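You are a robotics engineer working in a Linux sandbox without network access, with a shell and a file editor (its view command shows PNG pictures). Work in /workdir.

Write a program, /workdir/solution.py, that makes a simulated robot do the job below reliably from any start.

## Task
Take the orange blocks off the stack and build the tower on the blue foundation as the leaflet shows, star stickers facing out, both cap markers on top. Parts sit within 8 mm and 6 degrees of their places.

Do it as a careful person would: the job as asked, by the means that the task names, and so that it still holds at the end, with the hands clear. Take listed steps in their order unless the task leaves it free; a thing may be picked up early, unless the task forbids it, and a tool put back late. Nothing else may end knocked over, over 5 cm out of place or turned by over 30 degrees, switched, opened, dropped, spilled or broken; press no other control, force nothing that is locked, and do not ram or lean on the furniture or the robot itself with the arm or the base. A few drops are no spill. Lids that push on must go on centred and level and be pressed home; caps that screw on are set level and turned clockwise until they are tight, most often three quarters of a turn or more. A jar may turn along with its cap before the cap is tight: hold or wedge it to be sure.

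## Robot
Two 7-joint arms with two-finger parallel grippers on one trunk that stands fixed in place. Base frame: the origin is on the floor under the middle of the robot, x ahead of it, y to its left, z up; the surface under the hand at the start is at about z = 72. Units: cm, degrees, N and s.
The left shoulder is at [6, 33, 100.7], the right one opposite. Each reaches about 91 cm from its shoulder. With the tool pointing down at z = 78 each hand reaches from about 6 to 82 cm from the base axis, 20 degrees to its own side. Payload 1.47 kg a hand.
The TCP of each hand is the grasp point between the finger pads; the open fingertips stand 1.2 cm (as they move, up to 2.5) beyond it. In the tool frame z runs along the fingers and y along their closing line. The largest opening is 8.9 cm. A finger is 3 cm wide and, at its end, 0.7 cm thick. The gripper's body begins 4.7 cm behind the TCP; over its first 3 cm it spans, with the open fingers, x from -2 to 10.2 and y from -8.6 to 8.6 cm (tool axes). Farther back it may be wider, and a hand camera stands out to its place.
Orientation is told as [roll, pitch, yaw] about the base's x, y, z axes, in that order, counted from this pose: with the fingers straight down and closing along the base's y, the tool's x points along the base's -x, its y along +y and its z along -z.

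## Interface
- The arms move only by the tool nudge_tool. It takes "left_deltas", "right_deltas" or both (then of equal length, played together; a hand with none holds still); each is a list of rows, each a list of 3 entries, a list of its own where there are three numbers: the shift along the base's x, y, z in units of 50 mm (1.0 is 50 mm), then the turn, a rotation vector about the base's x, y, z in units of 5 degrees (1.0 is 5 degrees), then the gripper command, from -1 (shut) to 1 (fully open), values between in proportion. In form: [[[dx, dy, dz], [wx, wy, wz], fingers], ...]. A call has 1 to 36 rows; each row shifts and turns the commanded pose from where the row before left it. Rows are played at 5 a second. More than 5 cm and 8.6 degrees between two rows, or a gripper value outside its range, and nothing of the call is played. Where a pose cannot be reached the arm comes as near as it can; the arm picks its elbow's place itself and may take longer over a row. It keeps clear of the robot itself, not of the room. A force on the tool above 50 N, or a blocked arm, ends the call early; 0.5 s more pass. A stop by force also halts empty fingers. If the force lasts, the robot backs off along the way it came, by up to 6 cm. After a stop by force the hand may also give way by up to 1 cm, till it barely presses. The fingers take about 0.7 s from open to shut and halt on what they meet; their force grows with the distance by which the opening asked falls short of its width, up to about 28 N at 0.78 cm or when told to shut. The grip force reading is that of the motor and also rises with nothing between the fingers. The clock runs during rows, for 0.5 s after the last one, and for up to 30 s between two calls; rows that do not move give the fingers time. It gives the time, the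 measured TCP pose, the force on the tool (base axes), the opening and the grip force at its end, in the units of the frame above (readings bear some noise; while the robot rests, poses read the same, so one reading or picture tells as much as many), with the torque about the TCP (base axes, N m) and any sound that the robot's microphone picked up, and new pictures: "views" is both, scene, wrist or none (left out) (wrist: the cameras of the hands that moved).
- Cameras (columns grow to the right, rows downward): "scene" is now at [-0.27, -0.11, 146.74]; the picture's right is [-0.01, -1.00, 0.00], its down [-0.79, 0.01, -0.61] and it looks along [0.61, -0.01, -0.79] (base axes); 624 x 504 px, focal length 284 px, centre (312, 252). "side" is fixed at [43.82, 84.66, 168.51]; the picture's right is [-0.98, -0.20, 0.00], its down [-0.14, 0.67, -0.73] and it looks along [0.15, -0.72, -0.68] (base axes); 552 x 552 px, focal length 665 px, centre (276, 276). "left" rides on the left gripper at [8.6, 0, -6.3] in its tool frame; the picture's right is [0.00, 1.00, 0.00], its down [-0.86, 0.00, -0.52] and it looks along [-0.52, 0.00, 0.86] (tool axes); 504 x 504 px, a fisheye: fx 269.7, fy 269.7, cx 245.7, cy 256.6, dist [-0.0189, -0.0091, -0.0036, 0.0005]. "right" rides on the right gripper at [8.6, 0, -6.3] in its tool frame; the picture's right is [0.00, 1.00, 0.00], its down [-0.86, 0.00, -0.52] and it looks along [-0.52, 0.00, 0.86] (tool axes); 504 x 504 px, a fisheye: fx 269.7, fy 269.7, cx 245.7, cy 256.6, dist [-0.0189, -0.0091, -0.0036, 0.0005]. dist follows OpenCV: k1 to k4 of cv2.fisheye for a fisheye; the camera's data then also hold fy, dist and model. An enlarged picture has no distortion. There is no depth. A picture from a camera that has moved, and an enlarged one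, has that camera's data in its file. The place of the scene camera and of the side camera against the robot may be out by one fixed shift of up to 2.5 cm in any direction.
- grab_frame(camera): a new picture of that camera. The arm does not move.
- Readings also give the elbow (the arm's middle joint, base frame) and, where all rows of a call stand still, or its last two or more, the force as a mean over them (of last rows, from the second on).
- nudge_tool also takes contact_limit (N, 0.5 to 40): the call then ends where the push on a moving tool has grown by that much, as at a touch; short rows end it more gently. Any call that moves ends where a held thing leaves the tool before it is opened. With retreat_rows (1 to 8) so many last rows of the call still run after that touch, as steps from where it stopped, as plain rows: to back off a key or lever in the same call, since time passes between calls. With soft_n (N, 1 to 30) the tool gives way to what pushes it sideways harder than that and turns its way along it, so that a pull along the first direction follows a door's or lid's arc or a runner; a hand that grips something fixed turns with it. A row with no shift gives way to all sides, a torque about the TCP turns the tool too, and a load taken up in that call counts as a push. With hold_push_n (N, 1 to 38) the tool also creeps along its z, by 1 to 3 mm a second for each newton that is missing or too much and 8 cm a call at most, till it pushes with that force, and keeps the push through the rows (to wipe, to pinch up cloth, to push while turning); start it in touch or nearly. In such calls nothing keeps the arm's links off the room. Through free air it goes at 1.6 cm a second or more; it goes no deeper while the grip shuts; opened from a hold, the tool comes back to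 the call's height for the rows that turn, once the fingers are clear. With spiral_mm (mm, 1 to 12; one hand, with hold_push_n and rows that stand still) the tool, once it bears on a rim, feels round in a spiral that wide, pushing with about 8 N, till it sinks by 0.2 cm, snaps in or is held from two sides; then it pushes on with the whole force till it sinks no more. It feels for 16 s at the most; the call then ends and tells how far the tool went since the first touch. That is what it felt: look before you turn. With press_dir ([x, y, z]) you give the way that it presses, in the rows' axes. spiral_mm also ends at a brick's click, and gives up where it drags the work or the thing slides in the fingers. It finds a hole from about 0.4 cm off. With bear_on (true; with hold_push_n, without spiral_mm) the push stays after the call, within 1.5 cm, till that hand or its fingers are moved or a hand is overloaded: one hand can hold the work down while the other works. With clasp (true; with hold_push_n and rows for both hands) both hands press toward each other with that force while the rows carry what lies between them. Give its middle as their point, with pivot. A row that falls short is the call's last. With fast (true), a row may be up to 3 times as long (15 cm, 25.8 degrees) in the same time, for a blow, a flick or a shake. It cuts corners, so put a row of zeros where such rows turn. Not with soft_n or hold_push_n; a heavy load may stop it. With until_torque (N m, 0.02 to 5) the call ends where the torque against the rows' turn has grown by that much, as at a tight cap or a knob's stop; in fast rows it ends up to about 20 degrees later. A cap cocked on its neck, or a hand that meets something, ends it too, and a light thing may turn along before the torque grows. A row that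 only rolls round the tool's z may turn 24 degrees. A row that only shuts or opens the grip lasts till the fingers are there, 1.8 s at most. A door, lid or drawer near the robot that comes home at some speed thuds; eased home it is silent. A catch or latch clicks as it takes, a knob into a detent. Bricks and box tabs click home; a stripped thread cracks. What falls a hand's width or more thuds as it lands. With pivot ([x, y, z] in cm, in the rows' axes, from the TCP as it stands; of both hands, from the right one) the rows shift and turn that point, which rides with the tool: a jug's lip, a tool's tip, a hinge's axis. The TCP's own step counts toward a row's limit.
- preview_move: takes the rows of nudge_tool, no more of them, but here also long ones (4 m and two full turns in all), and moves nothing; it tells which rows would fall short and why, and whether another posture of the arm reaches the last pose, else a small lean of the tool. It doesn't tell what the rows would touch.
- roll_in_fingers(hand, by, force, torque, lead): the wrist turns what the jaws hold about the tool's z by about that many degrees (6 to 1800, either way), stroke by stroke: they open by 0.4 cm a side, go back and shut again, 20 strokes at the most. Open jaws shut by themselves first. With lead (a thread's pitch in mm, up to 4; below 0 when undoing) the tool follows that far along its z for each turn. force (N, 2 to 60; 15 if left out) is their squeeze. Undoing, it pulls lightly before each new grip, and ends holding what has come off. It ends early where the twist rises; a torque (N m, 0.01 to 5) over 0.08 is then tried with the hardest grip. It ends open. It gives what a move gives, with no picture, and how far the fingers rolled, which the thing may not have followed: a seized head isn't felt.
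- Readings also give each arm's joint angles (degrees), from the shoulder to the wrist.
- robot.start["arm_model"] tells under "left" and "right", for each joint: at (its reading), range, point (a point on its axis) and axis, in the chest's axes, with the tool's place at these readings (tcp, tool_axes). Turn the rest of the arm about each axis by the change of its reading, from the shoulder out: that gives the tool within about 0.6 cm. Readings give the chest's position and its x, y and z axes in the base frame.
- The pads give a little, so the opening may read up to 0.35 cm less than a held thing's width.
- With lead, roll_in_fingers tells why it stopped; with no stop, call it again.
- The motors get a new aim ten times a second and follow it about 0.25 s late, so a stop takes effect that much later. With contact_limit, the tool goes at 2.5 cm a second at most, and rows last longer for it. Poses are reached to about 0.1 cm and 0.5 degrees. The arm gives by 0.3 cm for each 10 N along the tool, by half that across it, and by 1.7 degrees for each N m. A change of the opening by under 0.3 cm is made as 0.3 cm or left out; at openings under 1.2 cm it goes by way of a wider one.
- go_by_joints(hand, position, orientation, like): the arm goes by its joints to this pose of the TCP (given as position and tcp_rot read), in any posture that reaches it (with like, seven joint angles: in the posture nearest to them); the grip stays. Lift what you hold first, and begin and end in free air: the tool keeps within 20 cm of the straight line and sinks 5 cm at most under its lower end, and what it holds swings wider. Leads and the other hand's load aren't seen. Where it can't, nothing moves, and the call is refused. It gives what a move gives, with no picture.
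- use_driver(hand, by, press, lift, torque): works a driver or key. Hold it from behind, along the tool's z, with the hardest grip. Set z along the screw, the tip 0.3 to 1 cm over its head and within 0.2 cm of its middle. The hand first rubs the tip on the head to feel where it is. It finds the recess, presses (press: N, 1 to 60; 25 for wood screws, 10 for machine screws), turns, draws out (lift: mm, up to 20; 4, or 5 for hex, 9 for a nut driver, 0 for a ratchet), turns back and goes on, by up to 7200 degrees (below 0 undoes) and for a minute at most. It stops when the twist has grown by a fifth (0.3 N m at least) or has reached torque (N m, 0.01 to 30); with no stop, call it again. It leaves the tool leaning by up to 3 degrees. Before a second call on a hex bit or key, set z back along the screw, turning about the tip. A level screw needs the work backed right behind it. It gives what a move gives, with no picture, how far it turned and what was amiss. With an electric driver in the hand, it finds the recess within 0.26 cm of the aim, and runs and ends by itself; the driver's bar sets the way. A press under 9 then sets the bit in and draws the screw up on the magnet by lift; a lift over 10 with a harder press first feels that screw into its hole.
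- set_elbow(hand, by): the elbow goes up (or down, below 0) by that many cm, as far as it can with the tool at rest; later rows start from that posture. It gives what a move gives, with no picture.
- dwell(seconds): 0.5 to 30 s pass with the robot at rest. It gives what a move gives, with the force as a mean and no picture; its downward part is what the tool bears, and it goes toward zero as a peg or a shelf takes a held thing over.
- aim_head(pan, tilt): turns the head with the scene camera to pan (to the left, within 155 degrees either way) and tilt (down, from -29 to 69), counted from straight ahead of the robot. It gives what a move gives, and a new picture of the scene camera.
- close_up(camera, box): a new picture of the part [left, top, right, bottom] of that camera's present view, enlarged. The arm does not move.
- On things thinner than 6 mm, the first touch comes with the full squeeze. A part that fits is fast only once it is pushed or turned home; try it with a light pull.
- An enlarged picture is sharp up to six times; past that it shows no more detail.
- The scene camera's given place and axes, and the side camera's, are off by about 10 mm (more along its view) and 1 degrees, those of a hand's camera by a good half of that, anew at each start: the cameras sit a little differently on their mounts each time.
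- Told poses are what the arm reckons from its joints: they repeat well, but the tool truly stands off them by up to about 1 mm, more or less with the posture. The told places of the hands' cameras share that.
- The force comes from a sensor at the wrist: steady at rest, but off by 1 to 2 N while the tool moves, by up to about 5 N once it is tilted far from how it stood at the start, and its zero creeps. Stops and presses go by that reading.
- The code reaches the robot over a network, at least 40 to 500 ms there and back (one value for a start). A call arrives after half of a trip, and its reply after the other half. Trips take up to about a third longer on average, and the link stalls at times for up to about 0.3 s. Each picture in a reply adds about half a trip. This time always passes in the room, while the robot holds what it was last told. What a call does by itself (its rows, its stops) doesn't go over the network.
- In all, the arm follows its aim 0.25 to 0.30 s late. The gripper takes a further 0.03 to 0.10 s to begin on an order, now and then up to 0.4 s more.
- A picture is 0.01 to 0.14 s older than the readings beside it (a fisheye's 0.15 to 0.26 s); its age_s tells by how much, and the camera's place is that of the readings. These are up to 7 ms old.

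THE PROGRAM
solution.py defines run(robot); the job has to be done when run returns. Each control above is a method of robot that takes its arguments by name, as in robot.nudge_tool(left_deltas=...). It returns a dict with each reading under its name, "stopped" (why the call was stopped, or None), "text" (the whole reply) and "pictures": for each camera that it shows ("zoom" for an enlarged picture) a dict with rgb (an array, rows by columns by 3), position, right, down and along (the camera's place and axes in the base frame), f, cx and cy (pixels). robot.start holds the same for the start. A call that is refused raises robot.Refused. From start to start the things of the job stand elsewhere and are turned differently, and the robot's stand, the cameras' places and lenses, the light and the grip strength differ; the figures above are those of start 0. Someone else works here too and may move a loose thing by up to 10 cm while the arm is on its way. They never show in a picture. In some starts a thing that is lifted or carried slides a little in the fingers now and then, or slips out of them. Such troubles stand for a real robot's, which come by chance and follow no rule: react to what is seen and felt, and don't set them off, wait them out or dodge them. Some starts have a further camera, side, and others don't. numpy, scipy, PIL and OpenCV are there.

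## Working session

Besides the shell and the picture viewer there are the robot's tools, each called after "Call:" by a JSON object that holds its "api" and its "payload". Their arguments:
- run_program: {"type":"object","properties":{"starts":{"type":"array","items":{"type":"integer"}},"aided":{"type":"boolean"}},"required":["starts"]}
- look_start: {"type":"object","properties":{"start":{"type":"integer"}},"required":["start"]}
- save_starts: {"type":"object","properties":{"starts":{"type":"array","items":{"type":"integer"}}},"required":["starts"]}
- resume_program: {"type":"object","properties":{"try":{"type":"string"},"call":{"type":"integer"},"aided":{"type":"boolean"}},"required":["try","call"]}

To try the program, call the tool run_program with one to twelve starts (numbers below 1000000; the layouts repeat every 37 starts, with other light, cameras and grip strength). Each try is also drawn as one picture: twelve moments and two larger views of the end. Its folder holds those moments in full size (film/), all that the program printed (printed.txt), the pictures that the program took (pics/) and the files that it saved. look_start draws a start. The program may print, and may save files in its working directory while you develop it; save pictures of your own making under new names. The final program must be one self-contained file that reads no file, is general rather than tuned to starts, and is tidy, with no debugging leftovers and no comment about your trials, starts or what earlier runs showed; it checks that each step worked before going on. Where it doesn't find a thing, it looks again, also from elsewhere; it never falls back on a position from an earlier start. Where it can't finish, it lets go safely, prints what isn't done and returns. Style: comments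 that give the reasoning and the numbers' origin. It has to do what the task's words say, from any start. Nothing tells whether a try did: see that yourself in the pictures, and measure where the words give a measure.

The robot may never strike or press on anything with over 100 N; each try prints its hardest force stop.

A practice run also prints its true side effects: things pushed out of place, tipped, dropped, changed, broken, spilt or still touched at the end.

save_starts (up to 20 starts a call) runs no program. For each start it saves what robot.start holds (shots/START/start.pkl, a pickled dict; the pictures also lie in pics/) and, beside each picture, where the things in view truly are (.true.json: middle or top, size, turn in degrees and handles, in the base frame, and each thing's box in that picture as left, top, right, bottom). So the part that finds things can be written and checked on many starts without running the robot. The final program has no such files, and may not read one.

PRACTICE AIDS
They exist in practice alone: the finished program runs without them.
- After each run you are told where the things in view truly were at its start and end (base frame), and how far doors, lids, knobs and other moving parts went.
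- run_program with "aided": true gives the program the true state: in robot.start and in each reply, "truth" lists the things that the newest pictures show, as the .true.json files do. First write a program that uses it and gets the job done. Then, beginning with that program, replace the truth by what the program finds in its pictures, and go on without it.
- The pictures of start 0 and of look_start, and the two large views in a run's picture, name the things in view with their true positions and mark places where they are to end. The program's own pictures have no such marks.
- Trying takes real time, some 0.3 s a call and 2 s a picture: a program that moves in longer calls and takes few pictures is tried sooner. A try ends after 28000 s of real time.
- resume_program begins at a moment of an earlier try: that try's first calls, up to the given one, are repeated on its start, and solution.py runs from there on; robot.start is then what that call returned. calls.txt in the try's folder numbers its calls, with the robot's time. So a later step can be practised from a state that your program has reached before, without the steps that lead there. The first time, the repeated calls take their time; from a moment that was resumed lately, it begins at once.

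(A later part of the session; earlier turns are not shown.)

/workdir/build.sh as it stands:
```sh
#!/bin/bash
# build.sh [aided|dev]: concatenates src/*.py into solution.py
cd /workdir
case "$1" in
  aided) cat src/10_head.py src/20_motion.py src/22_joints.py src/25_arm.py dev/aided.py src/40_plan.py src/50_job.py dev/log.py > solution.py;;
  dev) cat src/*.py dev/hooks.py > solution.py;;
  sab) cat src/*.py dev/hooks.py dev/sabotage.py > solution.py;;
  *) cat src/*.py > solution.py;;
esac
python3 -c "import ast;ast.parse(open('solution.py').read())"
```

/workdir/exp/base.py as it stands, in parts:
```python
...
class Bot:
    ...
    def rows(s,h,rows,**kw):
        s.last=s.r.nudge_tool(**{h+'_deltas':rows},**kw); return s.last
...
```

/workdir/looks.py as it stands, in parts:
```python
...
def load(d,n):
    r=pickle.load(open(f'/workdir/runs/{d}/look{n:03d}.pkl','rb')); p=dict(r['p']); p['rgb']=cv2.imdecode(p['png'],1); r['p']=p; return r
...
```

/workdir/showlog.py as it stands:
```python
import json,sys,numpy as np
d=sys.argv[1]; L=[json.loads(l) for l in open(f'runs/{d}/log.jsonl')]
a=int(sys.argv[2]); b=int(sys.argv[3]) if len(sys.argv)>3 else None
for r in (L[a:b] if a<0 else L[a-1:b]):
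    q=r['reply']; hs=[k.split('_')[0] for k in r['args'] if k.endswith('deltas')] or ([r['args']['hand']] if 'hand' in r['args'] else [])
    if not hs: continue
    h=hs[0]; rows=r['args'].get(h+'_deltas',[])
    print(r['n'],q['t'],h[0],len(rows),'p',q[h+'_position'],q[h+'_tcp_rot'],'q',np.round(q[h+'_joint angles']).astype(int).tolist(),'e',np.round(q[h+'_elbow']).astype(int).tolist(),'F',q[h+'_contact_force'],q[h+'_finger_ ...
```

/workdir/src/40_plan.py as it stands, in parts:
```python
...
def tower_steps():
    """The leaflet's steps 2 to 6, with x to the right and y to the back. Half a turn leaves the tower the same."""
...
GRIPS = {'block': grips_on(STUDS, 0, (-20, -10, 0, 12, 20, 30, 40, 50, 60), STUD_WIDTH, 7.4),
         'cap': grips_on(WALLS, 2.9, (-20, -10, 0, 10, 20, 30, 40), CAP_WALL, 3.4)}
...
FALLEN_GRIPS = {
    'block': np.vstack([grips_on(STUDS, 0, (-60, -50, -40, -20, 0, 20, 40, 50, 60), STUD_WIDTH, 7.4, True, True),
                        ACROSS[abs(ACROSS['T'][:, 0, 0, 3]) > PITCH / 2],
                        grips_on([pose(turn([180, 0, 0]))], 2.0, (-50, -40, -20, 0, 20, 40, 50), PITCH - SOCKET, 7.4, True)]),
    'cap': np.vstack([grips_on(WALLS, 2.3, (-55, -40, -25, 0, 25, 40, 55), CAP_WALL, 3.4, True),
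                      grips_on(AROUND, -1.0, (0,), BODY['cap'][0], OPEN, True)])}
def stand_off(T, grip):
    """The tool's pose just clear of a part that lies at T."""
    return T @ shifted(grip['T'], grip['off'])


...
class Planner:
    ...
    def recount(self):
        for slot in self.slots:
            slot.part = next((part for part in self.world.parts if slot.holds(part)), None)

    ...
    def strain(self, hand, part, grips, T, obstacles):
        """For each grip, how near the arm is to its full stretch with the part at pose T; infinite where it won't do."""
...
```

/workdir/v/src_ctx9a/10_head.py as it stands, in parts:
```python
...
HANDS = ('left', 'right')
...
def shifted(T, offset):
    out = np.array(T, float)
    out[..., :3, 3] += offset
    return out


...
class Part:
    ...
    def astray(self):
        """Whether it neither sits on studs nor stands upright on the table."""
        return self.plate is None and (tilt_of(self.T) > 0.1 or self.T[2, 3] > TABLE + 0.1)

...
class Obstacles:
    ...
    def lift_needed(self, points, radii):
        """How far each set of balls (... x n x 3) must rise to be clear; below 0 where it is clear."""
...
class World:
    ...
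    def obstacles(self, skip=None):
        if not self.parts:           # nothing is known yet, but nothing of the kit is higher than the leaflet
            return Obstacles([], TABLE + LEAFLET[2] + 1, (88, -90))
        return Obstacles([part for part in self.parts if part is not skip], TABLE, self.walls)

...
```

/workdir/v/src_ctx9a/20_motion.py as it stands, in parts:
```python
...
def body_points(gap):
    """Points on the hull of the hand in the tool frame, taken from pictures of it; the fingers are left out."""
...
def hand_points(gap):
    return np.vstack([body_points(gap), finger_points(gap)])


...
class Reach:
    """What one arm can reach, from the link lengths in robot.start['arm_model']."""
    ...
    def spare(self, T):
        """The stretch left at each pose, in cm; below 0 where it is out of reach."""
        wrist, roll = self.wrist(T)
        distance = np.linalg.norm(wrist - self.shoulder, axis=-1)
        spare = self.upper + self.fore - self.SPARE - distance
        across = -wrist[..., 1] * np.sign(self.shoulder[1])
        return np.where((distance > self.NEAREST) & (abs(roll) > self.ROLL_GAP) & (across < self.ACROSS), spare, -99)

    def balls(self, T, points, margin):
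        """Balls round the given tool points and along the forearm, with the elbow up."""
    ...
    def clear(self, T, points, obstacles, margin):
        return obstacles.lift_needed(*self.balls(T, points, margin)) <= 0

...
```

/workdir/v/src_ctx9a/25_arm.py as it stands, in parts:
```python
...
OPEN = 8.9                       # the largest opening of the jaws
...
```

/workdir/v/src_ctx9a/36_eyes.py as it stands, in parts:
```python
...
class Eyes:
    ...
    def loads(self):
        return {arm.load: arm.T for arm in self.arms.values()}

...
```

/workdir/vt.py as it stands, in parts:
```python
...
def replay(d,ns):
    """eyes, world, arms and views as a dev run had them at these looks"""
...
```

```bash
cd /workdir && ./build.sh && (python3 -m pyflakes solution.py 2>&1 | head); awk 'length>120{print FILENAME": "FNR": "length}' src/*.py | wc -l; awk 'length>120{print FILENAME":"FNR": "$0}' src/*.py | cut -c1-200; python3 - <<'E'
import ast,re,collections
s=open('/workdir/solution.py').read(); t=ast.parse(s)
names=collections.Counter(re.findall(r'[A-Za-z_]\w*',re.sub(r'#.*','',s)))
defs=[n.name for n in ast.walk(t) if isinstance(n,(ast.FunctionDef,ast.ClassDef))]
defs+=[x.id for n in ast.walk(t) if isinstance(n,ast.Assign) for g in n.targets for x in ast.walk(g) if isinstance(x,ast.Name)]
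defs+=[x.attr for n in ast.walk(t) if isinstance(n,ast.Assign) for g in n.targets for x in ast.walk(g) if isinstance(x,ast.Attribute)]
print('used once:',sorted({d for d in defs if names[d]<2}))
E
```

```text
python3.13: No module named pyflakes
35
src/10_head.py:263:                         tops[key] = max(tops.get(key, 0), np.inf if blocked else PLATE + LAYER * round((z - PLATE) / LAYER))
src/20_motion.py:136:         for bend, spin, (begin, end) in itertools.product((0, 8, 16, 26, -10), (short, short - 360 * np.sign(short)), timings):
src/22_joints.py:36:         step = np.degrees(effect @ np.linalg.solve(effect.swapaxes(1, 2) @ effect + 1e-5 * np.eye(6), miss[..., None]))[..., 0]
src/22_joints.py:56:                   for point, joint in ((elbow, 3), (0.75 * elbow + 0.25 * wrist, 3), (wrist, 5), (0.8 * wrist + 0.2 * tube, 5))]
src/30_view.py:13:     vivid = saturation > 0.93 - (value - 40) * 0.0018         # a dark pixel needs more, as wood too is richer in the shade
src/30_view.py:15:                       (hue >= 240) & (hue < 348) & (saturation * value > 7.5) & (value > 16),      # pale where it shines
src/30_view.py:59:         self.radii = self.angles * np.polyval([*picture['dist'][::-1], 1], self.angles ** 2)     # ... and in the picture
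src/32_fit.py:50:         edges = np.concatenate([edges[(edges['faces'][:, :, 1] >= 0).all(1) | (edges['radius'] == 0)], lap[lap['faces'][:, 0, 1] < 0]])
src/32_fit.py:84:     shown = (reached > distance - 1.0) & ~(alike & (edges['faces'][:, 1, 2] < 0))     # a joint between layers hardly shows
src/32_fit.py:109:     peaks = (slope == ndimage.maximum_filter1d(slope, 3, 1)) & (slope > (1 + 2 * view.grain) * np.sqrt(step[:, None])) & (abs(steps) <= 10)
src/34_search.py:17:                          for colour, y, up, wide, high in PRINT for u, v in grid([-0.9, -0.3, 0.3, 0.9], [-0.7, 0.7])], PATCH)
src/34_search.py:28:                 rows += [(point, area, colour) for point, colour in zip(apply(T, points), np.where(sticker, DARK, COLOUR[part.kind]))]
src/34_search.py:57:         """For a shape at each of the poses: pixels that it would explain less those against it, and all that it fills."""
src/34_search.py:98:     """The poses, each shifted and turned about its own centre point by about these cm and degrees in the room's axes."""
src/36_eyes.py:77:         """Those of the parts whose edges or colours are not where they should be. Highlights upset a single view more."""
src/36_eyes.py:94:         return (share - 0.4) * hoped + colour / 100 - (0 if base in self.loads() else 10 * len(views) * world.unlikely(base))
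src/36_eyes.py:122:         return self.choose(views, base, [base.T, T] if near(base.T, T, 13, 360) and not near(base.T, T, 1, 4) else [base.T])
src/36_eyes.py:135:         shows = (base.kind in GRIPS or self.shows(views, found, base)) and not (part.kind in GRIPS and self.unseen(views, found, [part]))
src/36_eyes.py:152:         for group in (full_stack(), [Part('foundation', np.eye(4))], [Part('cap', np.eye(4))], [Part('cap', np.eye(4))]):
src/36_eyes.py:163:         mounts = {camera: Freedom([view for view in views if view.camera is camera], MOUNT) for camera in self.cameras.values()}
src/36_eyes.py:195:             seeds[:, 2, 3] += self.random.uniform(TABLE + 4, max(last[2, 3] + 15, TABLE + 15), 4000) - apply(seeds, [centre])[:, 0, 2]
src/36_eyes.py:229:         found = self.fit(views, [part for part in world.parts if part.plate is None and part.kind != 'leaflet'], NARROW[2:], STILL)
src/40_plan.py:41: GRIP = np.dtype([('T', float, (4, 4)), ('off', float, 3), ('lift', float), ('lean', float), ('width', float), ('opening', float)])
src/40_plan.py:63: WALLS = [upright(0, 0, 0, yaw) @ upright((BODY['cap'][0] - CAP_WALL) / 2, 0, BODY['cap'][2]) for yaw in (0, 90, 180, 270)]
src/40_plan.py:69: AROUND = [upright(0, 0, BODY['cap'][2] / 2, yaw) @ pose(turn([roll, 0, 0])) for yaw in (0, 90) for roll in range(0, 360, 20)]
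src/40_plan.py:73:                         grips_on([pose(turn([180, 0, 0]))], 2.0, (-50, -40, -20, 0, 20, 40, 50), PITCH - SOCKET, 7.4, True)]),
src/40_plan.py:134:         return [part for part in self.world.parts if part.kind == kind and part not in [slot.part for slot in self.slots]]
src/40_plan.py:151:         """For each grip, how near the arm is to its full stretch with the part at pose T; infinite where it won't do."""
src/40_plan.py:172:         grips, obstacles, found = (GRIPS if tilt_of(T) < FALLEN else FALLEN_GRIPS)[part.kind], self.world.obstacles(part), []
src/40_plan.py:187:                 cost = taking + self.strain(hand, part, usable[:, 1], goal, obstacles) + 1.5 * abs(spot.tip) + 10 * bool(spot.tip)
src/40_plan.py:199:         ways = [next(reach.routes(reach.perch(P, self.world.obstacles()), off, hand_points(grip['opening']), obstacles, 1.0, 3.0), None)
src/40_plan.py:213:         return next(((cost, carry) for cost, carry in options[:8] + options[8::len(options) // 12 + 1] if self.works(carry, T)),
src/40_plan.py:251:         spots = sorted(self.resting_spots(part) + self.flat_spots(part), key=lambda spot: np.dot(difference(spot.seated(), part.T), (1, 0.2)))
src/40_plan.py:318:         """Puts a step's slots in order: from its far end, which the near parts would bar, unless the other way is easier."""
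src/50_job.py:37:             path = arm.reach.route(arm.angles, arm.aim, goal, hand_points(arm.opening), self.world.obstacles(), 1.0, 3.0)
used once: []
```

```bash
cd /workdir && export OMP_NUM_THREADS=1 && grep -l "Stopping" runs/01[6-9]*/out.txt runs/02*/out.txt; grep -h "Looking again\|refused" runs/01[7-9]*/out.txt runs/02*/out.txt | cut -c1-110 | sort | uniq -c | sort -rn; cat > t50.py <<'E'
"""believed deviation of tower parts from their slots over each run"""
import glob,pickle,sys
for f in ('10_head.py','20_motion.py','22_joints.py','25_arm.py','40_plan.py'): exec(compile(open(f'/workdir/src/{f}').read(),f,'exec'))
S=sum(tower_steps(),[])
for d in sorted(sum([glob.glob(f'runs/{a}*') for a in sys.argv[1:]],[])):
    worst=np.zeros(12); 
    for f in sorted(glob.glob(d+'/look*.pkl'))[10::2]:
        r=pickle.load(open(f,'rb')); P=r['parts']; k=[i for i,p in enumerate(P) if p[0]=='foundation'][0]
        for j,s in enumerate(S):
            e=[np.linalg.norm((P[k][1]@s.T)[:3,3]-p[1][:3,3]) for p,pl in zip(P,r['plates']) if pl==k]
            if e and min(e)<2: worst[j]=max(worst[j],min(e))
    print(d[5:],worst.round(2),worst.max().round(2))
E
python3 t50.py 020 021
```

```text
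     99    refused go_by_joints it found no way there; nothing moved
     39 Looking again, as sabotage.
     37 Looking again, as the left arm cannot change its posture.
     20 Looking again, as the grip on a cap failed.
     16 Looking again, as the grip on a block failed.
     15 Looking again, as a block slipped out of the left hand.
      7 Looking again, as a block slipped out of the right hand.
      5 Looking again, as the foundation does not show where it should.
      4 Looking again, as the left arm was stopped: stopped in row 7 (left hand): the arm was blocked (arm near the ot
      3 Looking again, as the right hand has no free path.
      3 Looking again, as the block has no free path.
      2 Looking again, as the left arm fell short by 34.2 cm and 0 degrees.
      2 Looking again, as the left arm fell short by 19.1 cm and 0 degrees.
      2 Looking again, as the left arm fell short by 18.9 cm and 0 degrees.
      1 Looking again, as the left arm fell short by 24.6 cm and 0 degrees.
      1 Looking again, as the left arm fell short by 24.1 cm and 0 degrees.
      1 Looking again, as the left arm fell short by 20.1 cm and 0 degrees.
      1 Looking again, as the left arm fell short by 18.6 cm and 0 degrees.
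      1 Looking again, as the left arm fell short by 15.3 cm and 0 degrees.
      1 Looking again, as the left arm fell short by 12.8 cm and 0 degrees.
      1 Looking again, as the left arm fell short by 12.3 cm and 0 degrees.
      1 Looking again, as the cap has no free path.
      1 Looking again, as the cap has been moved.
      1 Looking again, as the block does not show where it should.
      1 Looking again, as a cap slipped out of the right hand.
020_start125 [0.2  0.06 0.26 0.27 0.39 0.09 0.06 0.16 0.13 0.16 0.03 0.1 ] 0.39
020_start136 [0.16 0.41 0.48 0.31 0.28 0.36 0.21 0.42 0.32 0.16 0.07 0.05] 0.48
020_start153 [0.27 0.28 0.31 0.2  0.2  0.21 0.35 0.07 0.1  0.16 0.07 0.08] 0.35
020_start162 [0.24 0.1  0.17 0.16 0.41 0.21 0.12 0.17 0.19 0.19 0.03 0.11] 0.41
020_start173 [0.25 0.24 0.27 0.33 0.17 0.46 0.3  0.45 0.28 0.23 0.02 0.03] 0.46
020_start190 [0.23 0.32 0.32 0.2  0.44 0.14 0.1  0.15 0.14 0.07 0.13 0.07] 0.44
020_start199 [0.28 0.22 0.17 0.37 0.44 0.14 0.24 0.17 0.14 0.32 0.05 0.07] 0.44
020_start210 [0.22 0.2  0.17 0.3  0.12 0.38 0.35 0.44 0.1  0.22 0.1  0.1 ] 0.44
020_start227 [0.33 0.27 0.35 0.28 0.24 0.13 0.34 0.29 0.15 0.11 0.03 0.13] 0.35
020_start264 [0.22 0.32 0.38 0.22 0.32 0.16 0.1  0.26 0.24 0.1  0.07 0.13] 0.38
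020_start301 [0.23 0.25 0.2  0.21 0.44 0.1  0.32 0.12 0.18 0.32 0.14 0.14] 0.44
020_start338 [0.16 0.26 0.2  0.09 0.2  0.14 0.   0.06 0.   0.   0.   0.  ] 0.26
021_start394 [0.15 0.12 0.21 0.08 0.14 0.14 0.17 0.13 0.2  0.22 0.08 0.11] 0.22
021_start395 [0.16 0.31 0.38 0.32 0.15 0.36 0.1  0.51 0.1  0.23 0.07 0.09] 0.51
021_start396 [0.16 0.28 0.26 0.17 0.19 0.23 0.1  0.16 0.13 0.18 0.02 0.05] 0.28
021_start397 [0.22 0.24 0.2  0.22 0.17 0.4  0.17 0.25 0.3  0.38 0.09 0.1 ] 0.4
021_start398 [0.21 0.18 0.4  0.29 0.14 0.2  0.13 0.04 0.33 0.13 0.01 0.1 ] 0.4
021_start399 [0.15 0.38 0.23 0.17 0.28 0.1  0.21 0.17 0.21 0.14 0.03 0.03] 0.38
021_start400 [0.32 0.12 0.08 0.24 0.1  0.21 0.12 0.11 0.3  0.14 0.04 0.03] 0.32
021_start401 [0.13 0.27 0.24 0.22 0.18 0.4  0.17 0.29 0.38 0.13 0.1  0.1 ] 0.4
021_start402 [0.2  0.2  0.15 0.15 0.3  0.13 0.2  0.1  0.16 0.1  0.05 0.07] 0.3
021_start403 [0.12 0.37 0.34 0.12 0.23 0.4  0.18 0.3  0.18 0.13 0.13 0.04] 0.4
021_start404 [0.18 0.13 0.21 0.24 0.27 0.3  0.16 0.14 0.23 0.32 0.04 0.1 ] 0.32
021_start405 [0.13 0.21 0.23 0.11 0.09 0.25 0.11 0.27 0.21 0.35 0.09 0.05] 0.35
```

```bash
cd /workdir && grep -c "cannot change\|fell short\|was stopped\|refused go_by" runs/01[7-9]*/out.txt runs/02*/out.txt | grep -v ":0"; grep -H "cannot change\|fell short\|was stopped" runs/019*/out.txt runs/02*/out.txt | cut -c1-170 | uniq -c; for r in runs/020* runs/021*; do python3 - $r <<'E'
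import sys,json,numpy as np
L=[json.loads(l) for l in open(sys.argv[1]+'/log.jsonl')]
f=max(np.linalg.norm(r['reply'].get(h+'_contact_force',[0])) for r in L for h in('left','right'))
snd=[x[:60] for r in L for x in r['reply']['extra'] if 'sound' in x.lower() or 'thud' in x.lower()]
print(sys.argv[1][5:],round(f,1),len(snd),set(snd))
E
done
```

```text
runs/018_start102/out.txt:109
runs/018_start109/out.txt:44
020_start125 3.7 0 set()
020_start136 3.3 1 {'heard: thud'}
020_start153 3.0 0 set()
020_start162 2.9 0 set()
020_start173 3.9 0 set()
020_start190 4.9 0 set()
020_start199 3.6 0 set()
020_start210 4.5 0 set()
020_start227 2.3 0 set()
020_start264 3.3 0 set()
020_start301 3.0 0 set()
020_start338 3.0 0 set()
021_start394 3.8 0 set()
021_start395 3.7 0 set()
021_start396 4.7 0 set()
021_start397 2.9 0 set()
021_start398 2.9 0 set()
021_start399 3.0 0 set()
021_start400 3.1 0 set()
021_start401 2.8 0 set()
021_start402 3.3 0 set()
021_start403 3.4 0 set()
021_start404 4.7 0 set()
021_start405 3.0 0 set()
```

```bash
cd /workdir && grep -A70 "SABOTAGE cap" runs/019_start111/out.txt | cut -c1-170 | grep -v foundation | head -48; for r in runs/019*; do echo "$r: $(grep -A4 'SABOTAGE cap' $r/out.txt | grep -E 'cap \[|nowhere' | head -2 | cut -c1-120 | tr '\n' '|')"; done
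```

```text
SABOTAGE cap at [ 59.6 -31.8  94. ] share 0.28
Looking again, as sabotage.
   [134] review, missing [] 18.6s
       cap [ 56.9 -27.9  76.6] err -0.11 0.13 0.35 yaw -0.1 tilt 89/90 on None astray [ 81. -45. -48.]
t=773 call 359 next: right cap [ 56.9 -27.9  76.6] lean -25 w 0.8 tip 0.0 -> ('rest', array([ 49.3, -39. ,  72. ]), 0) 4.7s
   [136] confirm cap ok err -0.26 -0.12 0.15 yaw 0.8 tilt 92/90 0.82/72 grp 0.82 1.3s
Looking again, as the grip on a cap failed.
   [146] review, missing [] 17.6s
       cap [ 57.2 -28.2  76.6] err -0.07 0.13 0.27 yaw 0.5 tilt 90/90 on None astray [ 82. -45. -47.]
t=847 call 391 next: right cap [ 57.2 -28.2  76.6] lean 0 w 8.6 tip 0.0 -> ('rest', array([ 57.3, -35. ,  72. ]), 0) 1.6s
Looking again, as the right hand has no free path.
   [156] review, missing [] 17.5s
       cap [ 57.2 -28.2  76.6] err -0.08 0.11 0.36 yaw 0.8 tilt 90/90 on None astray [ 82. -45. -48.]
t=903 call 414 next: right cap [ 57.2 -28.2  76.6] lean 0 w 8.6 tip 0.0 -> ('rest', array([ 49.3, -39. ,  72. ]), 0) 4.3s
Looking again, as the right hand has no free path.
   [166] review, missing [] 15.6s
       cap [ 57.2 -28.2  76.6] err -0.04 0.12 0.29 yaw 0.5 tilt 90/90 on None astray [ 82. -45. -47.]
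t=958 call 437 next: right cap [ 57.2 -28.2  76.6] lean -25 w 0.8 tip 0.0 -> ('rest', array([ 49.3, -35. ,  72. ]), 0) 5.0s
   [168] confirm cap ok err -0.32 -0.24 0.05 yaw 0.8 tilt 91/90 0.89/75 grp 0.89 1.1s
Looking again, as the grip on a cap failed.
   [178] review, missing [] 14.5s
       cap [ 57.5 -28.6  76.6] err -0.05 0.16 0.33 yaw 0.3 tilt 89/90 on None astray [ 81. -45. -48.]
t=1034 call 469 next: right cap [ 57.5 -28.6  76.6] lean 0 w 8.6 tip 0.0 -> ('rest', array([ 53.3, -39. ,  72. ]), 0) 4.1s
Looking again, as the right hand has no free path.
   [188] review, missing [] 16.2s
       cap [ 57.6 -28.5  76.5] err 0.04 0.18 0.24 yaw 0.3 tilt 89/90 on None astray [ 81. -45. -48.]
t=1084 call 492 next: right cap [ 57.6 -28.5  76.5] lean -25 w 0.8 tip 0.0 -> ('rest', array([ 53.3, -35. ,  72. ]), 0) 5.5s
   [190] confirm cap ok err -0.25 -0.25 0.09 yaw 0.5 tilt 91/90 0.86/77 grp 0.86 1.0s
Looking again, as the grip on a cap failed.
   [200] review, missing [] 16.1s
       cap [ 57.9 -28.9  76.6] err -0.08 0.10 0.36 yaw 0.2 tilt 89/90 on None astray [ 81. -45. -48.]
t=1162 call 524 next: right cap [ 57.9 -28.9  76.6] lean -25 w 0.8 tip 0.0 -> ('rest', array([ 61.3, -35. ,  72. ]), 0) 5.7s
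   [202] confirm cap ok err -0.32 -0.30 0.09 yaw 0.7 tilt 91/90 0.86/78 grp 0.86 1.1s
Looking again, as the grip on a cap failed.
   [212] review, missing [] 16.0s
       cap [ 58.2 -29.3  76.5] err -0.06 0.03 0.24 yaw 0.1 tilt 90/90 on None astray [ 81. -45. -46.]
t=1238 call 556 next: right cap [ 60.4 -49.8  72. ] lean 20 w 0.8 tip 0 -> step 6, front cap 4.1s
   [214] confirm cap ok err -0.05 0.05 0.00 yaw 0.5 tilt 0/0 0.95/87 grp 0.95 0.8s
   [216] grip ok err -0.08 0.07 0.10 yaw 0.1 tilt 0/0 0.74/62 grp 0.74 gap 0.8 0.3s
      touch 2.05 above goal; stopped in row 13 (right hand): the force on the tool change
   [218] confirm cap ok err -0.13 0.05 0.10 yaw 0.1 tilt 0/0 0.83/102 grp 0.80 1.1s
next: nothing 8.1s
   [228] review, missing [] 9.1s
       cap [ 58.1 -29.2  76.6] err -0.11 0.13 0.34 yaw 0.1 tilt 89/90 on None astray [ 82. -44. -48.]
next: nothing 8.1s
Not done: step 6, back cap.
done t 1356 real 2261 looks 228
verdict [0.27, 0.07, 0.19, 0.15, 0.22, 0.28, 0.25, 0.37, 0.2, 0.47, 14.63, 0.12] [True, True]
runs/019_start110: 
runs/019_start111:        cap [ 56.9 -27.9  76.6] err -0.11 0.13 0.35 yaw -0.1 tilt 89/90 on None astray [ 81. -45. -48.]|
runs/019_start112: 
runs/019_start113: t=960 call 429 next: right cap [ 46.8 -65.5  72. ] lean 0 w 0.8 tip 0 -> step 6, front cap 0.6s|
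runs/019_start114: t=897 call 428 next: right cap [ 38.2 -25.2  72. ] lean 20 w 0.8 tip 0 -> step 6, back cap 0.1s|
runs/019_start115: 
runs/019_start116: 
runs/019_start117: t=885 call 390 next: left cap [ 34.1 -39.6  72. ] lean 30 w 0.8 tip 0 -> step 6, front cap 0.6s|
runs/019_start118:        cap [ 60.8 -21.3  76.6] err 0.12 -0.00 0.24 yaw -13.3 tilt 90/90 on None astray [-93. -52. -93.]|
runs/019_start119: 
runs/019_start120:        cap [ 29.3 -64.8  76.2] err 0.07 0.14 -0.15 yaw -9.5 tilt 90/90 on None astray [-61.  81. -81.]|
runs/019_start121: t=849 call 358 next: right cap [ 49.1 -70.9  72. ] lean 0 w 0.8 tip 0 -> step 6, back cap 0.5s|
```

```bash
cd /workdir && export OMP_NUM_THREADS=1 && python3 showlog.py 019_start111 360 372 | cut -c1-260; cat looks.py; python3 looks.py 019_start111 3 135 167 133
```

```text
360 799.8 r 0 p [50.18, -36.29, 117.08] [-3.7, 64.2, -153.4] q [2, -38, -16, 140, 56, 39, -77] e [-8, -35, 127] F [0.3, 0.4, -0.5] 8.87 []
361 803.2 r 14 p [46.36, -38.59, 79.32] [-3.6, 64.2, -153.2] q [17, 18, -47, 155, 115, 70, -160] e [19, -33, 128] F [0.1, 0.3, -0.5] 3.36 []
364 808.6 r 15 p [50.16, -36.54, 76.59] [-4.6, 66.6, -153.6] q [16, 29, -39, 149, 124, 76, -161] e [24, -31, 124] F [0.5, 0.3, -0.4] 3.36 []
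365 810.0 r 2 p [50.15, -36.55, 76.59] [-4.5, 66.6, -153.5] q [16, 29, -39, 149, 124, 76, -161] e [24, -31, 124] F [0.4, 0.3, -0.4] 1.56 []
366 811.2 r 2 p [50.15, -36.55, 76.59] [-4.5, 66.6, -153.5] q [16, 29, -39, 149, 124, 76, -161] e [24, -31, 124] F [0.1, 0.3, -0.5] 3.36 []
367 813.3 r 7 p [46.22, -38.99, 78.66] [-4.5, 66.6, -153.5] q [13, 22, -45, 154, 115, 76, -162] e [21, -33, 126] F [0.1, 0.5, -0.5] 3.36 []
368 816.8 r 14 p [46.24, -39.07, 117.07] [-4.9, 66.4, -153.6] q [-1, -44, -21, 144, 53, 45, -80] e [-11, -34, 125] F [0.2, 0.3, -0.4] 3.36 []
369 819.0 r 0 p [33.98, -43.97, 126.03] [0.2, 45.1, -120.0] q [-57, -23, -1, 101, 45, 118, -101] e [2, -27, 130] F [0.0, 0.3, -0.3] 3.36 []
370 820.1 l 0 p [30.0, 51.99, 124.02] [0.3, 35.0, 150.1] q [-69, -30, 0, 107, 36, 106, -89] e [2, 23, 129] F [0.7, -1.0, -0.1] 8.87 []
372 821.9 l 0 p [52.04, 41.86, 124.04] [0.1, 40.0, 110.0] q [-37, 4, 5, 76, 40, 105, -92] e [12, 37, 130] F [0.4, -0.6, 0.6] 8.87 []
import pickle,glob,cv2,numpy as np,sys
def load(d,n):
    r=pickle.load(open(f'/workdir/runs/{d}/look{n:03d}.pkl','rb')); p=dict(r['p']); p['rgb']=cv2.imdecode(p['png'],1); r['p']=p; return r
if __name__=='__main__':
    d=sys.argv[1]; cols=int(sys.argv[2]); ims=[]
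    for n in map(int,sys.argv[3:]):
        r=load(d,n); im=r['p']['rgb'][...,::-1].copy(); cv2.putText(im,f"{n} {r['hand']} {r['where']}",(5,20),0,.6,(255,255,255),2); ims.append(im)
    while len(ims)%cols: ims.append(ims[0]*0)
    cv2.imwrite('v/m.png',np.vstack([np.hstack(ims[i:i+cols]) for i in range(0,len(ims),cols)]))
```

View /workdir/v/m.png

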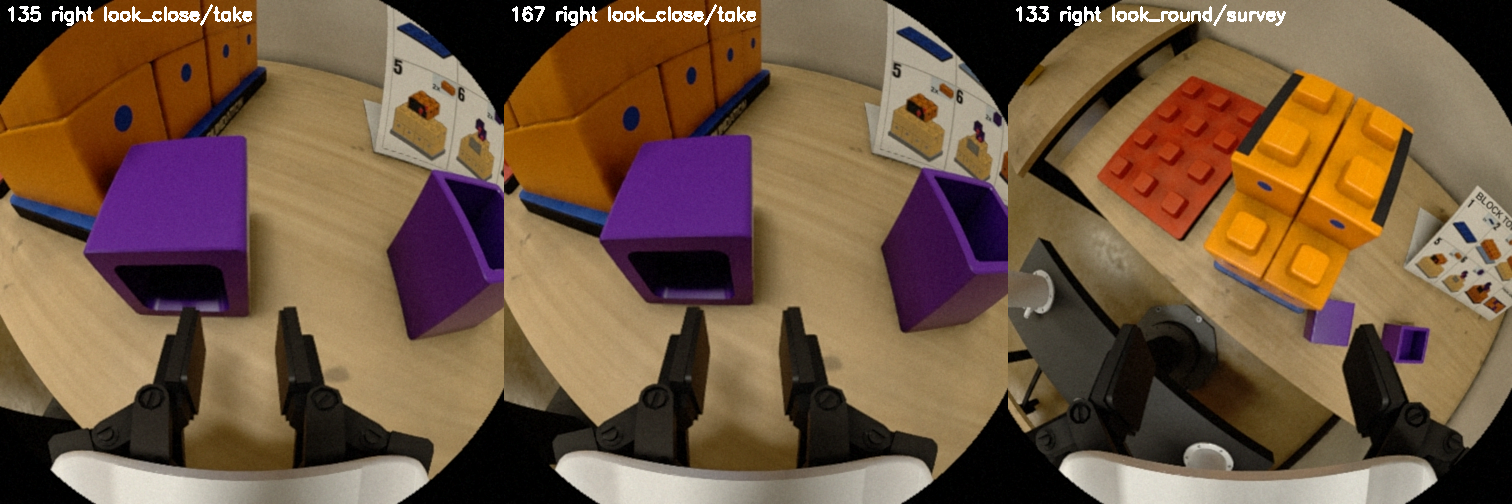

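```bash
cd /workdir && cat > t51.py <<'E'
import sys,json,glob,numpy as np
for d in sorted(sum([glob.glob(f'runs/{a}*') for a in sys.argv[1:]],[])):
    try: L=[json.loads(l) for l in open(d+'/log.jsonl')]
    except Exception: continue
    shut={}
    for i,r in enumerate(L):
        q=r['reply']
        if r['call']!='nudge_tool': continue
        h=[k.split('_')[0] for k in r['args'] if k.endswith('deltas')][0]; rows=r['args'][h+'_deltas']
        if rows[-1][2]<-.99 and h not in shut: shut[h]=(i,q['t'],np.array(q[h+'_position']),q[h+'_finger_gap'])
        elif rows[-1][2]>-.99: shut.pop(h,None)
        if h in shut and shut[h][3]>.5 and ('left the tool' in (q.get('stopped') or '') or q[h+'_finger_gap']<.4):
            j,t,p,g=shut.pop(h); shut[h]=(i,t,p,0)
            print(d[5:],'cap  ' if g<2 else 'block','call +',i-j,'dt %.1f'%(q['t']-t),'moved',(np.array(q[h+'_position'])-p).round(1),(q.get('stopped') or '')[:22],len(rows))
E
python3 t51.py 012 013 015 016 017 018 019 020 021
```

```text
013_start1 cap   call + 2 dt 3.4 moved [ 0.5  1.4 11.4] stopped in row 5 (righ 26
013_start13 block call + 2 dt 4.2 moved [-2.5 -6.4  5.7] stopped in row 5 (left 30
015_start50 block call + 1 dt 1.8 moved [0.  0.  3.7] stopped in row 5 (left 5
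015_start51 block call + 1 dt 1.6 moved [-0.  -0.   3.7] stopped in row 5 (left 5
015_start68 block call + 3 dt 5.9 moved [ 0.6 -4.6 13.2] stopped in row 7 (righ 24
015_start71 block call + 1 dt 1.7 moved [0.  0.  3.7] stopped in row 5 (righ 5
016_start77 block call + 1 dt 1.8 moved [ 0.  -0.1  3.5] stopped in row 5 (left 5
016_start79 block call + 3 dt 5.5 moved [  1.5 -14.1   5.7] stopped in row 9 (left 32
016_start84 block call + 7 dt 21.7 moved [ 15.5 -46.1  -6. ] stopped in row 14 (rig 24
016_start84 block call + 1 dt 2.0 moved [ 0.  -0.   3.6] stopped in row 5 (left 5
016_start84 block call + 3 dt 5.2 moved [ -4.3 -13.6   5.6] stopped in row 8 (left 29
016_start84 block call + 1 dt 1.5 moved [-0.  -0.   3.6] stopped in row 5 (righ 5
016_start84 block call + 1 dt 1.9 moved [0.  0.  3.7] stopped in row 5 (righ 5
017_start87 block call + 1 dt 1.6 moved [ 0.  -0.   3.6] stopped in row 5 (left 5
017_start90 block call + 1 dt 1.5 moved [-0.   0.   3.7] stopped in row 5 (righ 5
017_start90 block call + 3 dt 4.8 moved [ -4.8 -15.8   4.1] stopped in row 9 (left 30
017_start90 block call + 1 dt 1.6 moved [-0.  -0.1  3.7] stopped in row 5 (righ 5
017_start91 block call + 3 dt 3.9 moved [ 1.6 -0.3  4.1] stopped in row 1 (left 28
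017_start93 block call + 2 dt 2.3 moved [-0.   0.   3.8] stopped in row 1 (righ 4
017_start94 block call + 1 dt 2.1 moved [-0.   0.   3.7] stopped in row 5 (left 5
017_start94 block call + 1 dt 2.0 moved [-0.   0.   3.7] stopped in row 5 (left 5
018_start100 block call + 1 dt 1.9 moved [ 0.  -0.   3.7] stopped in row 5 (left 5
018_start104 block call + 1 dt 2.3 moved [ 0.  -0.   3.7] stopped in row 5 (left 5
019_start114 block call + 2 dt 2.0 moved [ 0.  -0.   3.6] stopped in row 1 (righ 2
019_start118 block call + 2 dt 2.3 moved [0.  0.  3.7] stopped in row 1 (left 3
020_start136 block call + 3 dt 5.1 moved [-1.8 -7.9  9.4] stopped in row 8 (left 34
020_start136 cap   call + 3 dt 5.8 moved [-0.5  5.1 27.9] stopped in row 11 (rig 24
020_start153 block call + 1 dt 2.1 moved [-0.  -0.1  3.6] stopped in row 5 (left 5
020_start199 block call + 1 dt 1.5 moved [-0.   0.   3.6] stopped in row 5 (righ 5
020_start227 block call + 1 dt 1.7 moved [-0.  -0.   3.7] stopped in row 5 (left 5
020_start338 block call + 3 dt 4.5 moved [-1.6 -0.1 12.6] stopped in row 5 (left 30
021_start395 block call + 3 dt 5.1 moved [-1.7 -7.3  6. ] stopped in row 6 (left 33
021_start399 block call + 1 dt 1.8 moved [-0.1 -0.   3.6] stopped in row 5 (left 5
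021_start402 block call + 3 dt 4.9 moved [-1.3 -1.8 12.2] stopped in row 5 (righ 20
021_start402 block call + 1 dt 1.4 moved [0.  0.  3.5] stopped in row 5 (righ 5
021_start403 block call + 1 dt 1.7 moved [-0.1  0.1  3.7] stopped in row 5 (left 5
```

```bash
cd /workdir && export OMP_NUM_THREADS=1 && cat vt.py | head -70; cat mkres.py; for r in runs/018*; do grep -A8 'SABOTAGE cap' $r/out.txt | grep -E 'cap \[.*astray|next: .* cap' | head -3 | cut -c1-150 | sed "s|^|${r:5} |"; done
```

```text
"""offline vision test helpers"""
import os,glob,pickle,sys,time,types
for f in sorted(glob.glob('/workdir/src/*.py')):
    if f.split('/')[-1]<'50': exec(compile(open(f).read(),f,'exec'))
from looks import load
KIND={'practice block':'block','starred practice block':'block','cap marker':'cap','foundation plate':'foundation','stack plate':'stack','leaflet':'leaflet'}
def true_pose(t,like=None):
    k=KIND[t['name']]; yaw=t['yaw']+(90 if k in('block','stack','leaflet') else 0)
    if like is not None: yaw=yaw_of(like)+wrap(yaw-yaw_of(like),90 if k=='cap' else 180)
    return upright(t['centre'][0],t['centre'][1],t['centre'][2]-t['size'][2]/2,yaw)
START=pickle.load(open('/workdir/shots/0/start.pkl','rb'))
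REACH={h:Reach(START,h) for h in HANDS}
def fake_arms(r):
    A={}
    for h in HANDS:
        d=r.get('arms',{}).get(h) or (dict(T=r['T'],gap=r['gap'],angles=None,held=None,load=None) if h==r['hand'] else dict(T=upright(0,0,300),gap=8.9,angles=None,held=None,load=None))
        if d['angles'] is None: d['angles']=np.array([0,-60,0,170,0,0,0.])
        A[h]=types.SimpleNamespace(hand=h,reach=REACH[h],**d)
    return A[r['hand']],A[HANDS[r['hand']=='left']]
def view_of(r,cams):
    h=r['hand']
    if h not in cams: cams[h]=Camera(r['p'])
    v=View(r['p'],cams[h],*fake_arms(r)); v.rec=r; v.hand=h; return v
PAL=np.array([(128,128,128),(255,160,0),(0,80,255),(160,0,255),(255,0,0),(0,0,0),(255,255,150),(0,90,0)],np.uint8)
def save(ims,cols,name='v/m.png'):
    ims=list(ims)
    while len(ims)%cols: ims.append(ims[0]*0)
    cv2.imwrite('/workdir/'+name,np.vstack([np.hstack(ims[i:i+cols]) for i in range(0,len(ims),cols)])[...,::-1])
def true_world(recs):
    w=World(); seen={}
    for r in recs:
        for t in r['truth']: seen[(t['name'],tuple(t['centre']))]=t
    for t in seen.values():
        k=KIND[t['name']]; q=Part(k,true_pose(t,np.eye(4)),t['name'].startswith('star')); w.parts.append(q)
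        if k in('foundation','stack'): setattr(w,k,q)
        if k in('foundation','stack'): q.T[2,3]=72
        q.true=q.T.copy()
    return w
def draw(v,found,S=1,gamma=.7):
    im=cv2.resize(np.uint8(255*(v.rgb/255)**gamma),None,fx=S,fy=S,interpolation=cv2.INTER_CUBIC)
    for view,part,m in found:
        if view is v:
            miss=misses(v,part,m)[0]/m['pixel_size']
            for k,e in zip(m,miss):
                c=(255,0,255) if k['trust']==0 else (255,0,0) if abs(e)>1.5 else (0,255,255) if k['alike'] else (0,255,0)
                cv2.circle(im,tuple(np.int32(((k['pixel']+.5)*S-.5)*16)),12*S//1,c,-1,cv2.LINE_AA,4)
    return im
def err(A,B):
    E=inverse(B)@A; return np.r_[E[:3,3],turn_vector(E[:3,:3])]
np.set_printoptions(precision=2,suppress=True,linewidth=170)
def rec_world(r):
    """the world as the aided run knew it at this look, corrected by the look's truth; the held part at its true place"""
    w=World()
    for k,T,s in r['parts']:
        q=Part(k,T.copy(),s); w.parts.append(q)
        if k in('foundation','stack'): setattr(w,k,q)
    for h,a in r.get('arms',{}).items():
        if a['load'] is not None: w.parts[a['load']].T=a['T']@a['held']; w.held=w.parts[a['load']]
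    for q in w.parts:
        c=[t for t in r['truth'] if KIND[t['name']]==q.kind and t['tilt']<2 and np.linalg.norm(true_pose(t)[:3,3]-q.T[:3,3])<2.5]
        if c: q.T=true_pose(c[0],q.T)
        if q.kind in('foundation','stack'): q.T[2,3]=72
        q.true=q.T.copy(); q.known=bool(c)
    return w
def cams_for(d):
    M=pickle.load(open('/workdir/v/'+os.environ.get('MOUNTS','mounts')+'.pkl','rb'))[d]; cams={}
    for n in (1,6):
        r=load(d,n); cams[r['hand']]=Camera(r['p']); cams[r['hand']].mount=M[r['hand']]
    return cams

"""mkres.py RUN LOOK: appends a resume hook (world as at that look) to a dev build"""
import sys,pickle,base64,subprocess
from looks import load
d,n=sys.argv[1],int(sys.argv[2]); r=load(d,n); st=pickle.load(open(f"shots/{int(d.split('start')[1])%37}/start.pkl",'rb'))
data=dict(parts=[(k,T.tolist(),s) for k,T,s in r['parts']],plates=r['plates'],handled=r['handled'],mounts={h:m.tolist() for h,m in r['mounts'].items()},
          start={k:st[k] for k in('arm_model','chest axes','chest position')})
subprocess.run(['./build.sh','dev'])
open('solution.py','a').write(f'''
_R={data!r}
_init=Job.__init__
def _init2(s,robot):
    robot.start={{**_R['start'],**robot.dwell(seconds=0.5)}}; _init(s,robot); w=s.world
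    w.parts=[Part(k,np.array(T),st) for k,T,st in _R['parts']]
    for q,p,h in zip(w.parts,_R['plates'],_R['handled']):
        q.plate=None if p is None else w.parts[p]; q.handled=h
        if q.kind in('stack','foundation'): setattr(w,q.kind,q); w.surveyed[q]=q.T
    for h,a in s.arms.items(): s.eyes.look(a); s.eyes.cameras[h].mount=np.array(_R['mounts'][h])
    s.eyes.calibrated=True; w.note_walls(); s.planner.recount()
Job.__init__=_init2
def _build(s):
    for k in range({int(sys.argv[3]) if len(sys.argv)>3 else 5}):
        c=s.planner.next_carry()
        if c is None: break
        s.carry_out(c)
        if not any(p.kind in GRIPS and p.astray() for p in s.world.parts): break
Job.build=_build
''')
print('call',r['call']-1)
018_start100 t=966 call 423 next: right cap [ 50.  -37.9  72. ] lean 20 w 0.8 tip 0 -> step 6, back cap 0.6s
018_start101        cap [ 51.7 -29.2  76.7] err -0.00 0.10 0.31 yaw 17.9 tilt 91/90 on None astray [ 73.  68. -71.]
018_start101 t=882 call 394 next: right cap [ 46.1 -47.   72. ] lean 30 w 0.8 tip 0 -> step 6, front cap 2.4s
018_start102        cap [ 38.4 -42.3  76.5] err -0.15 0.02 0.19 yaw 18.1 tilt 90/90 on None astray [ 66. -74. -75.]
018_start102 t=886 call 389 next: left cap [ 38.4 -42.3  76.5] lean 40 w 0.8 tip 0.0 -> ('rest', array([ 33.6, -42. ,  72. ]), 0) 0.7s
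018_start105 t=935 call 397 next: right cap [36.9  8.9 72. ] lean 20 w 0.8 tip 0 -> step 6, back cap 0.6s
018_start108        cap [ 49.8 -49.2  76.7] err 0.02 0.08 0.40 yaw 38.2 tilt 90/90 on None astray [ 33. -85.  34.]
018_start108 t=2198 call 903 next: right cap [ 49.8 -49.2  76.7] lean 40 w 0.8 tip 0.0 -> ('rest', array([ 49.8, -53.8,  72. ]), 0) 0.9s
018_start109        cap [ 22.6 -40.1  81.6] err 0.04 0.14 0.20 yaw -0.1 tilt 178/180 on None astray [-58. 169.   1.]
018_start109 t=926 call 404 next: left cap [ 22.6 -40.1  81.6] lean 20 w 1.05 tip 0.0 -> ('rest', array([ 21.6, -31.1,  76.3]), 90) 7.3s
018_start99 t=1013 call 431 next: right cap [ 62.1 -28.5  72. ] lean 30 w 0.8 tip 0 -> step 6, back cap 0.1s
```

```bash
cd /workdir && export OMP_NUM_THREADS=1 && grep -A14 'SABOTAGE cap' runs/018_start108/out.txt | cut -c1-150; sed -n 70,100p vt.py; cat > t52.py <<'E'
from vt import *
d,n='019_start111',146
E,w,views=replay(d,(n,)); st=pickle.load(open(f"shots/{int(d.split('start')[1])%37}/start.pkl",'rb')); P=Planner(w,{h:Reach(st,h) for h in HANDS}); P.recount()
p=[p for p in w.parts if p.kind in GRIPS and p.astray()][0]; o=w.obstacles(); G=FALLEN_GRIPS['cap'][:,0]
print(p.T)
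R=P.reach['right']; ok=np.isfinite(P.strain('right',p,G,p.T,w.obstacles(p)))
for g in G[ok]:
    off=stand_off(p.T,g); poses=shifted([off]*4,np.outer((4.5,3,1.5,0),-off[:3,2]))
    print(g['lean'],g['width'],off[:3,2],off[:3,3],R.spare(poses),R.clear(poses,body_points(OPEN),o,1.0),o.lift_needed(*R.balls(poses,hand_points(g['opening']),1.0)))
E
python3 t52.py
```

```text
SABOTAGE cap at [ 60.  -40.1  87. ] share 0.18
Looking again, as sabotage.
   [344] review, missing [] 21.3s
       foundation [ 48.6 -14.5  72. ] err -0.06 0.02 -0.05 yaw -0.4 tilt 0/0 on None  
       cap [ 49.8 -49.2  76.7] err 0.02 0.08 0.40 yaw 38.2 tilt 90/90 on None astray [ 33. -85.  34.]
t=2198 call 903 next: right cap [ 49.8 -49.2  76.7] lean 40 w 0.8 tip 0.0 -> ('rest', array([ 49.8, -53.8,  72. ]), 0) 0.9s
   [346] confirm cap ok err -0.33 -0.28 0.08 yaw -19.8 tilt 91/90 0.96/49 grp 0.96 1.3s
      touch 0.5 above goal; stopped in row 23 (right hand): the force on the tool change
   [356] review, missing [] 22.2s
       foundation [ 48.6 -14.5  72. ] err -0.06 0.02 -0.05 yaw -0.4 tilt 0/0 on None  
t=2298 call 938 next: right cap [ 49.8 -53.9  72. ] lean 0 w 0.8 tip 0 -> step 6, front cap 0.1s
   [358] confirm cap ok err 0.05 0.04 0.00 yaw -0.4 tilt 0/0 0.75/53 grp 0.75 0.6s
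   [360] confirm foundation ok err -0.05 0.15 -0.05 yaw -0.3 tilt 0/0 0.75/89 grp 0.78 0.9s
   [360] grip ok err -0.02 0.02 0.24 yaw 0.5 tilt 1/0 0.90/82 grp 0.90 gap 0.8 0.4s
      touch 2.1 above goal; stopped in row 12 (right hand): the force on the tool change

class FakeEyes(Eyes):
    def __init__(s,w=None,cams=None):
        Eyes.__init__(s,None,w or World(),{}); s.cameras=cams if cams is not None else {}
def overlay(v,parts):
    im=np.uint8(255*(v.rgb/255)**.8).copy()
    for p in parts:
        if p.kind=='leaflet': continue
        for q in outline(v,p,parts)[1]: cv2.circle(im,tuple(np.int32(q*16)),14,(0,255,255) if not(p.kind in GRIPS and p.astray()) else (0,255,0),-1,cv2.LINE_AA,4)
    return im

def replay(d,ns):
    """eyes, world, arms and views as a dev run had them at these looks"""
    recs=[load(d,n) for n in ns]; r=recs[0]; w=World()
    for k,T,s in r['parts']:
        q=Part(k,T.copy(),s); w.parts.append(q)
        if k in('foundation','stack'): setattr(w,k,q)
    for q,p,h in zip(w.parts,r['plates'],r['handled']): q.plate=None if p is None else w.parts[p]; q.handled=h
    E=FakeEyes(w); E.calibrated=True
    if w.parts: w.note_walls()
    for q in recs:
        if q['hand'] not in E.cameras: E.cameras[q['hand']]=Camera(q['p']); E.cameras[q['hand']].mount=q['mounts'][q['hand']]
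    views=[view_of(q,E.cameras) for q in recs]
    E.arms={a.hand:a for a in fake_arms(r)}
    for a in E.arms.values(): a.load=None if a.load is None else w.parts[a.load]
    if len(views)==2: views[1].slack*=5
    return E,w,views
def terr(part,views):
    c=[t for v in views for t in v.rec['truth'] if KIND.get(t['name'])==part.kind]
    h=(BODY[part.kind][2]+(STUD_HEIGHT if part.kind!='cap' else 0))/2; m=apply(part.T,[(0,0,h)])[0]
    t=min(c,key=lambda t:np.linalg.norm(m-t['centre'])); e=m-t['centre']
[[  0.51  -0.01  -0.86  56.68]
 [ -0.86  -0.04  -0.51 -28.12]
 [ -0.03   1.    -0.03  76.58]
 [  0.     0.     0.     1.  ]]
-55.0 0.8 [ 0.5   0.33 -0.8 ] [ 47.8  -38.09  80.53] [40.6  40.17 39.65 39.05] [ True  True  True  True] [-8.27 -7.07 -5.86  2.27]
-40.0 0.8 [ 0.66  0.42 -0.62] [ 46.8  -38.66  79.91] [-99.  -99.   42.   41.2] [ True  True  True  True] [-6.98 -6.05 -5.12 -4.19]
-25.0 0.8 [ 0.78  0.48 -0.4 ] [ 46.19 -38.98  78.67] [-99.   -99.    41.68  40.91] [ True  True  True  True] [-5.06 -4.47 -3.87 -3.28]
55.0 0.8 [ 0.5   0.33 -0.8 ] [ 47.8  -38.09  80.53] [40.6  40.17 39.65 39.05] [ True  True  True  True] [-8.27 -7.07 -5.86  2.27]
0.0 8.6 [ 0.16  0.13 -0.98] [ 51.5  -31.46  83.59] [29.26 29.45 29.57 29.63] [ True  True  True  True] [-4.51 -3.04 -1.57 -0.1 ]
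0.0 8.6 [ 0.16  0.13 -0.98] [ 51.5  -31.46  83.59] [29.26 29.45 29.57 29.63] [ True  True  True  True] [-4.51 -3.04 -1.57 -0.1 ]
0.0 8.6 [ 0.44  0.29 -0.85] [ 49.46 -32.64  82.66] [39.25 38.89 38.45 37.94] [ True  True  True  True] [-4.24 -2.96 -0.22  1.16]
0.0 8.6 [ 0.44  0.29 -0.85] [ 49.46 -32.64  82.66] [39.25 38.89 38.45 37.94] [ True  True  True  True] [-4.24 -2.96 -0.22  1.16]
0.0 8.6 [ 0.81  0.49 -0.32] [ 46.74 -34.12  78.75] [-99.   -99.   -99.    42.02] [ True  True  True  True] [-4.54 -4.06 -3.59  2.09]
```

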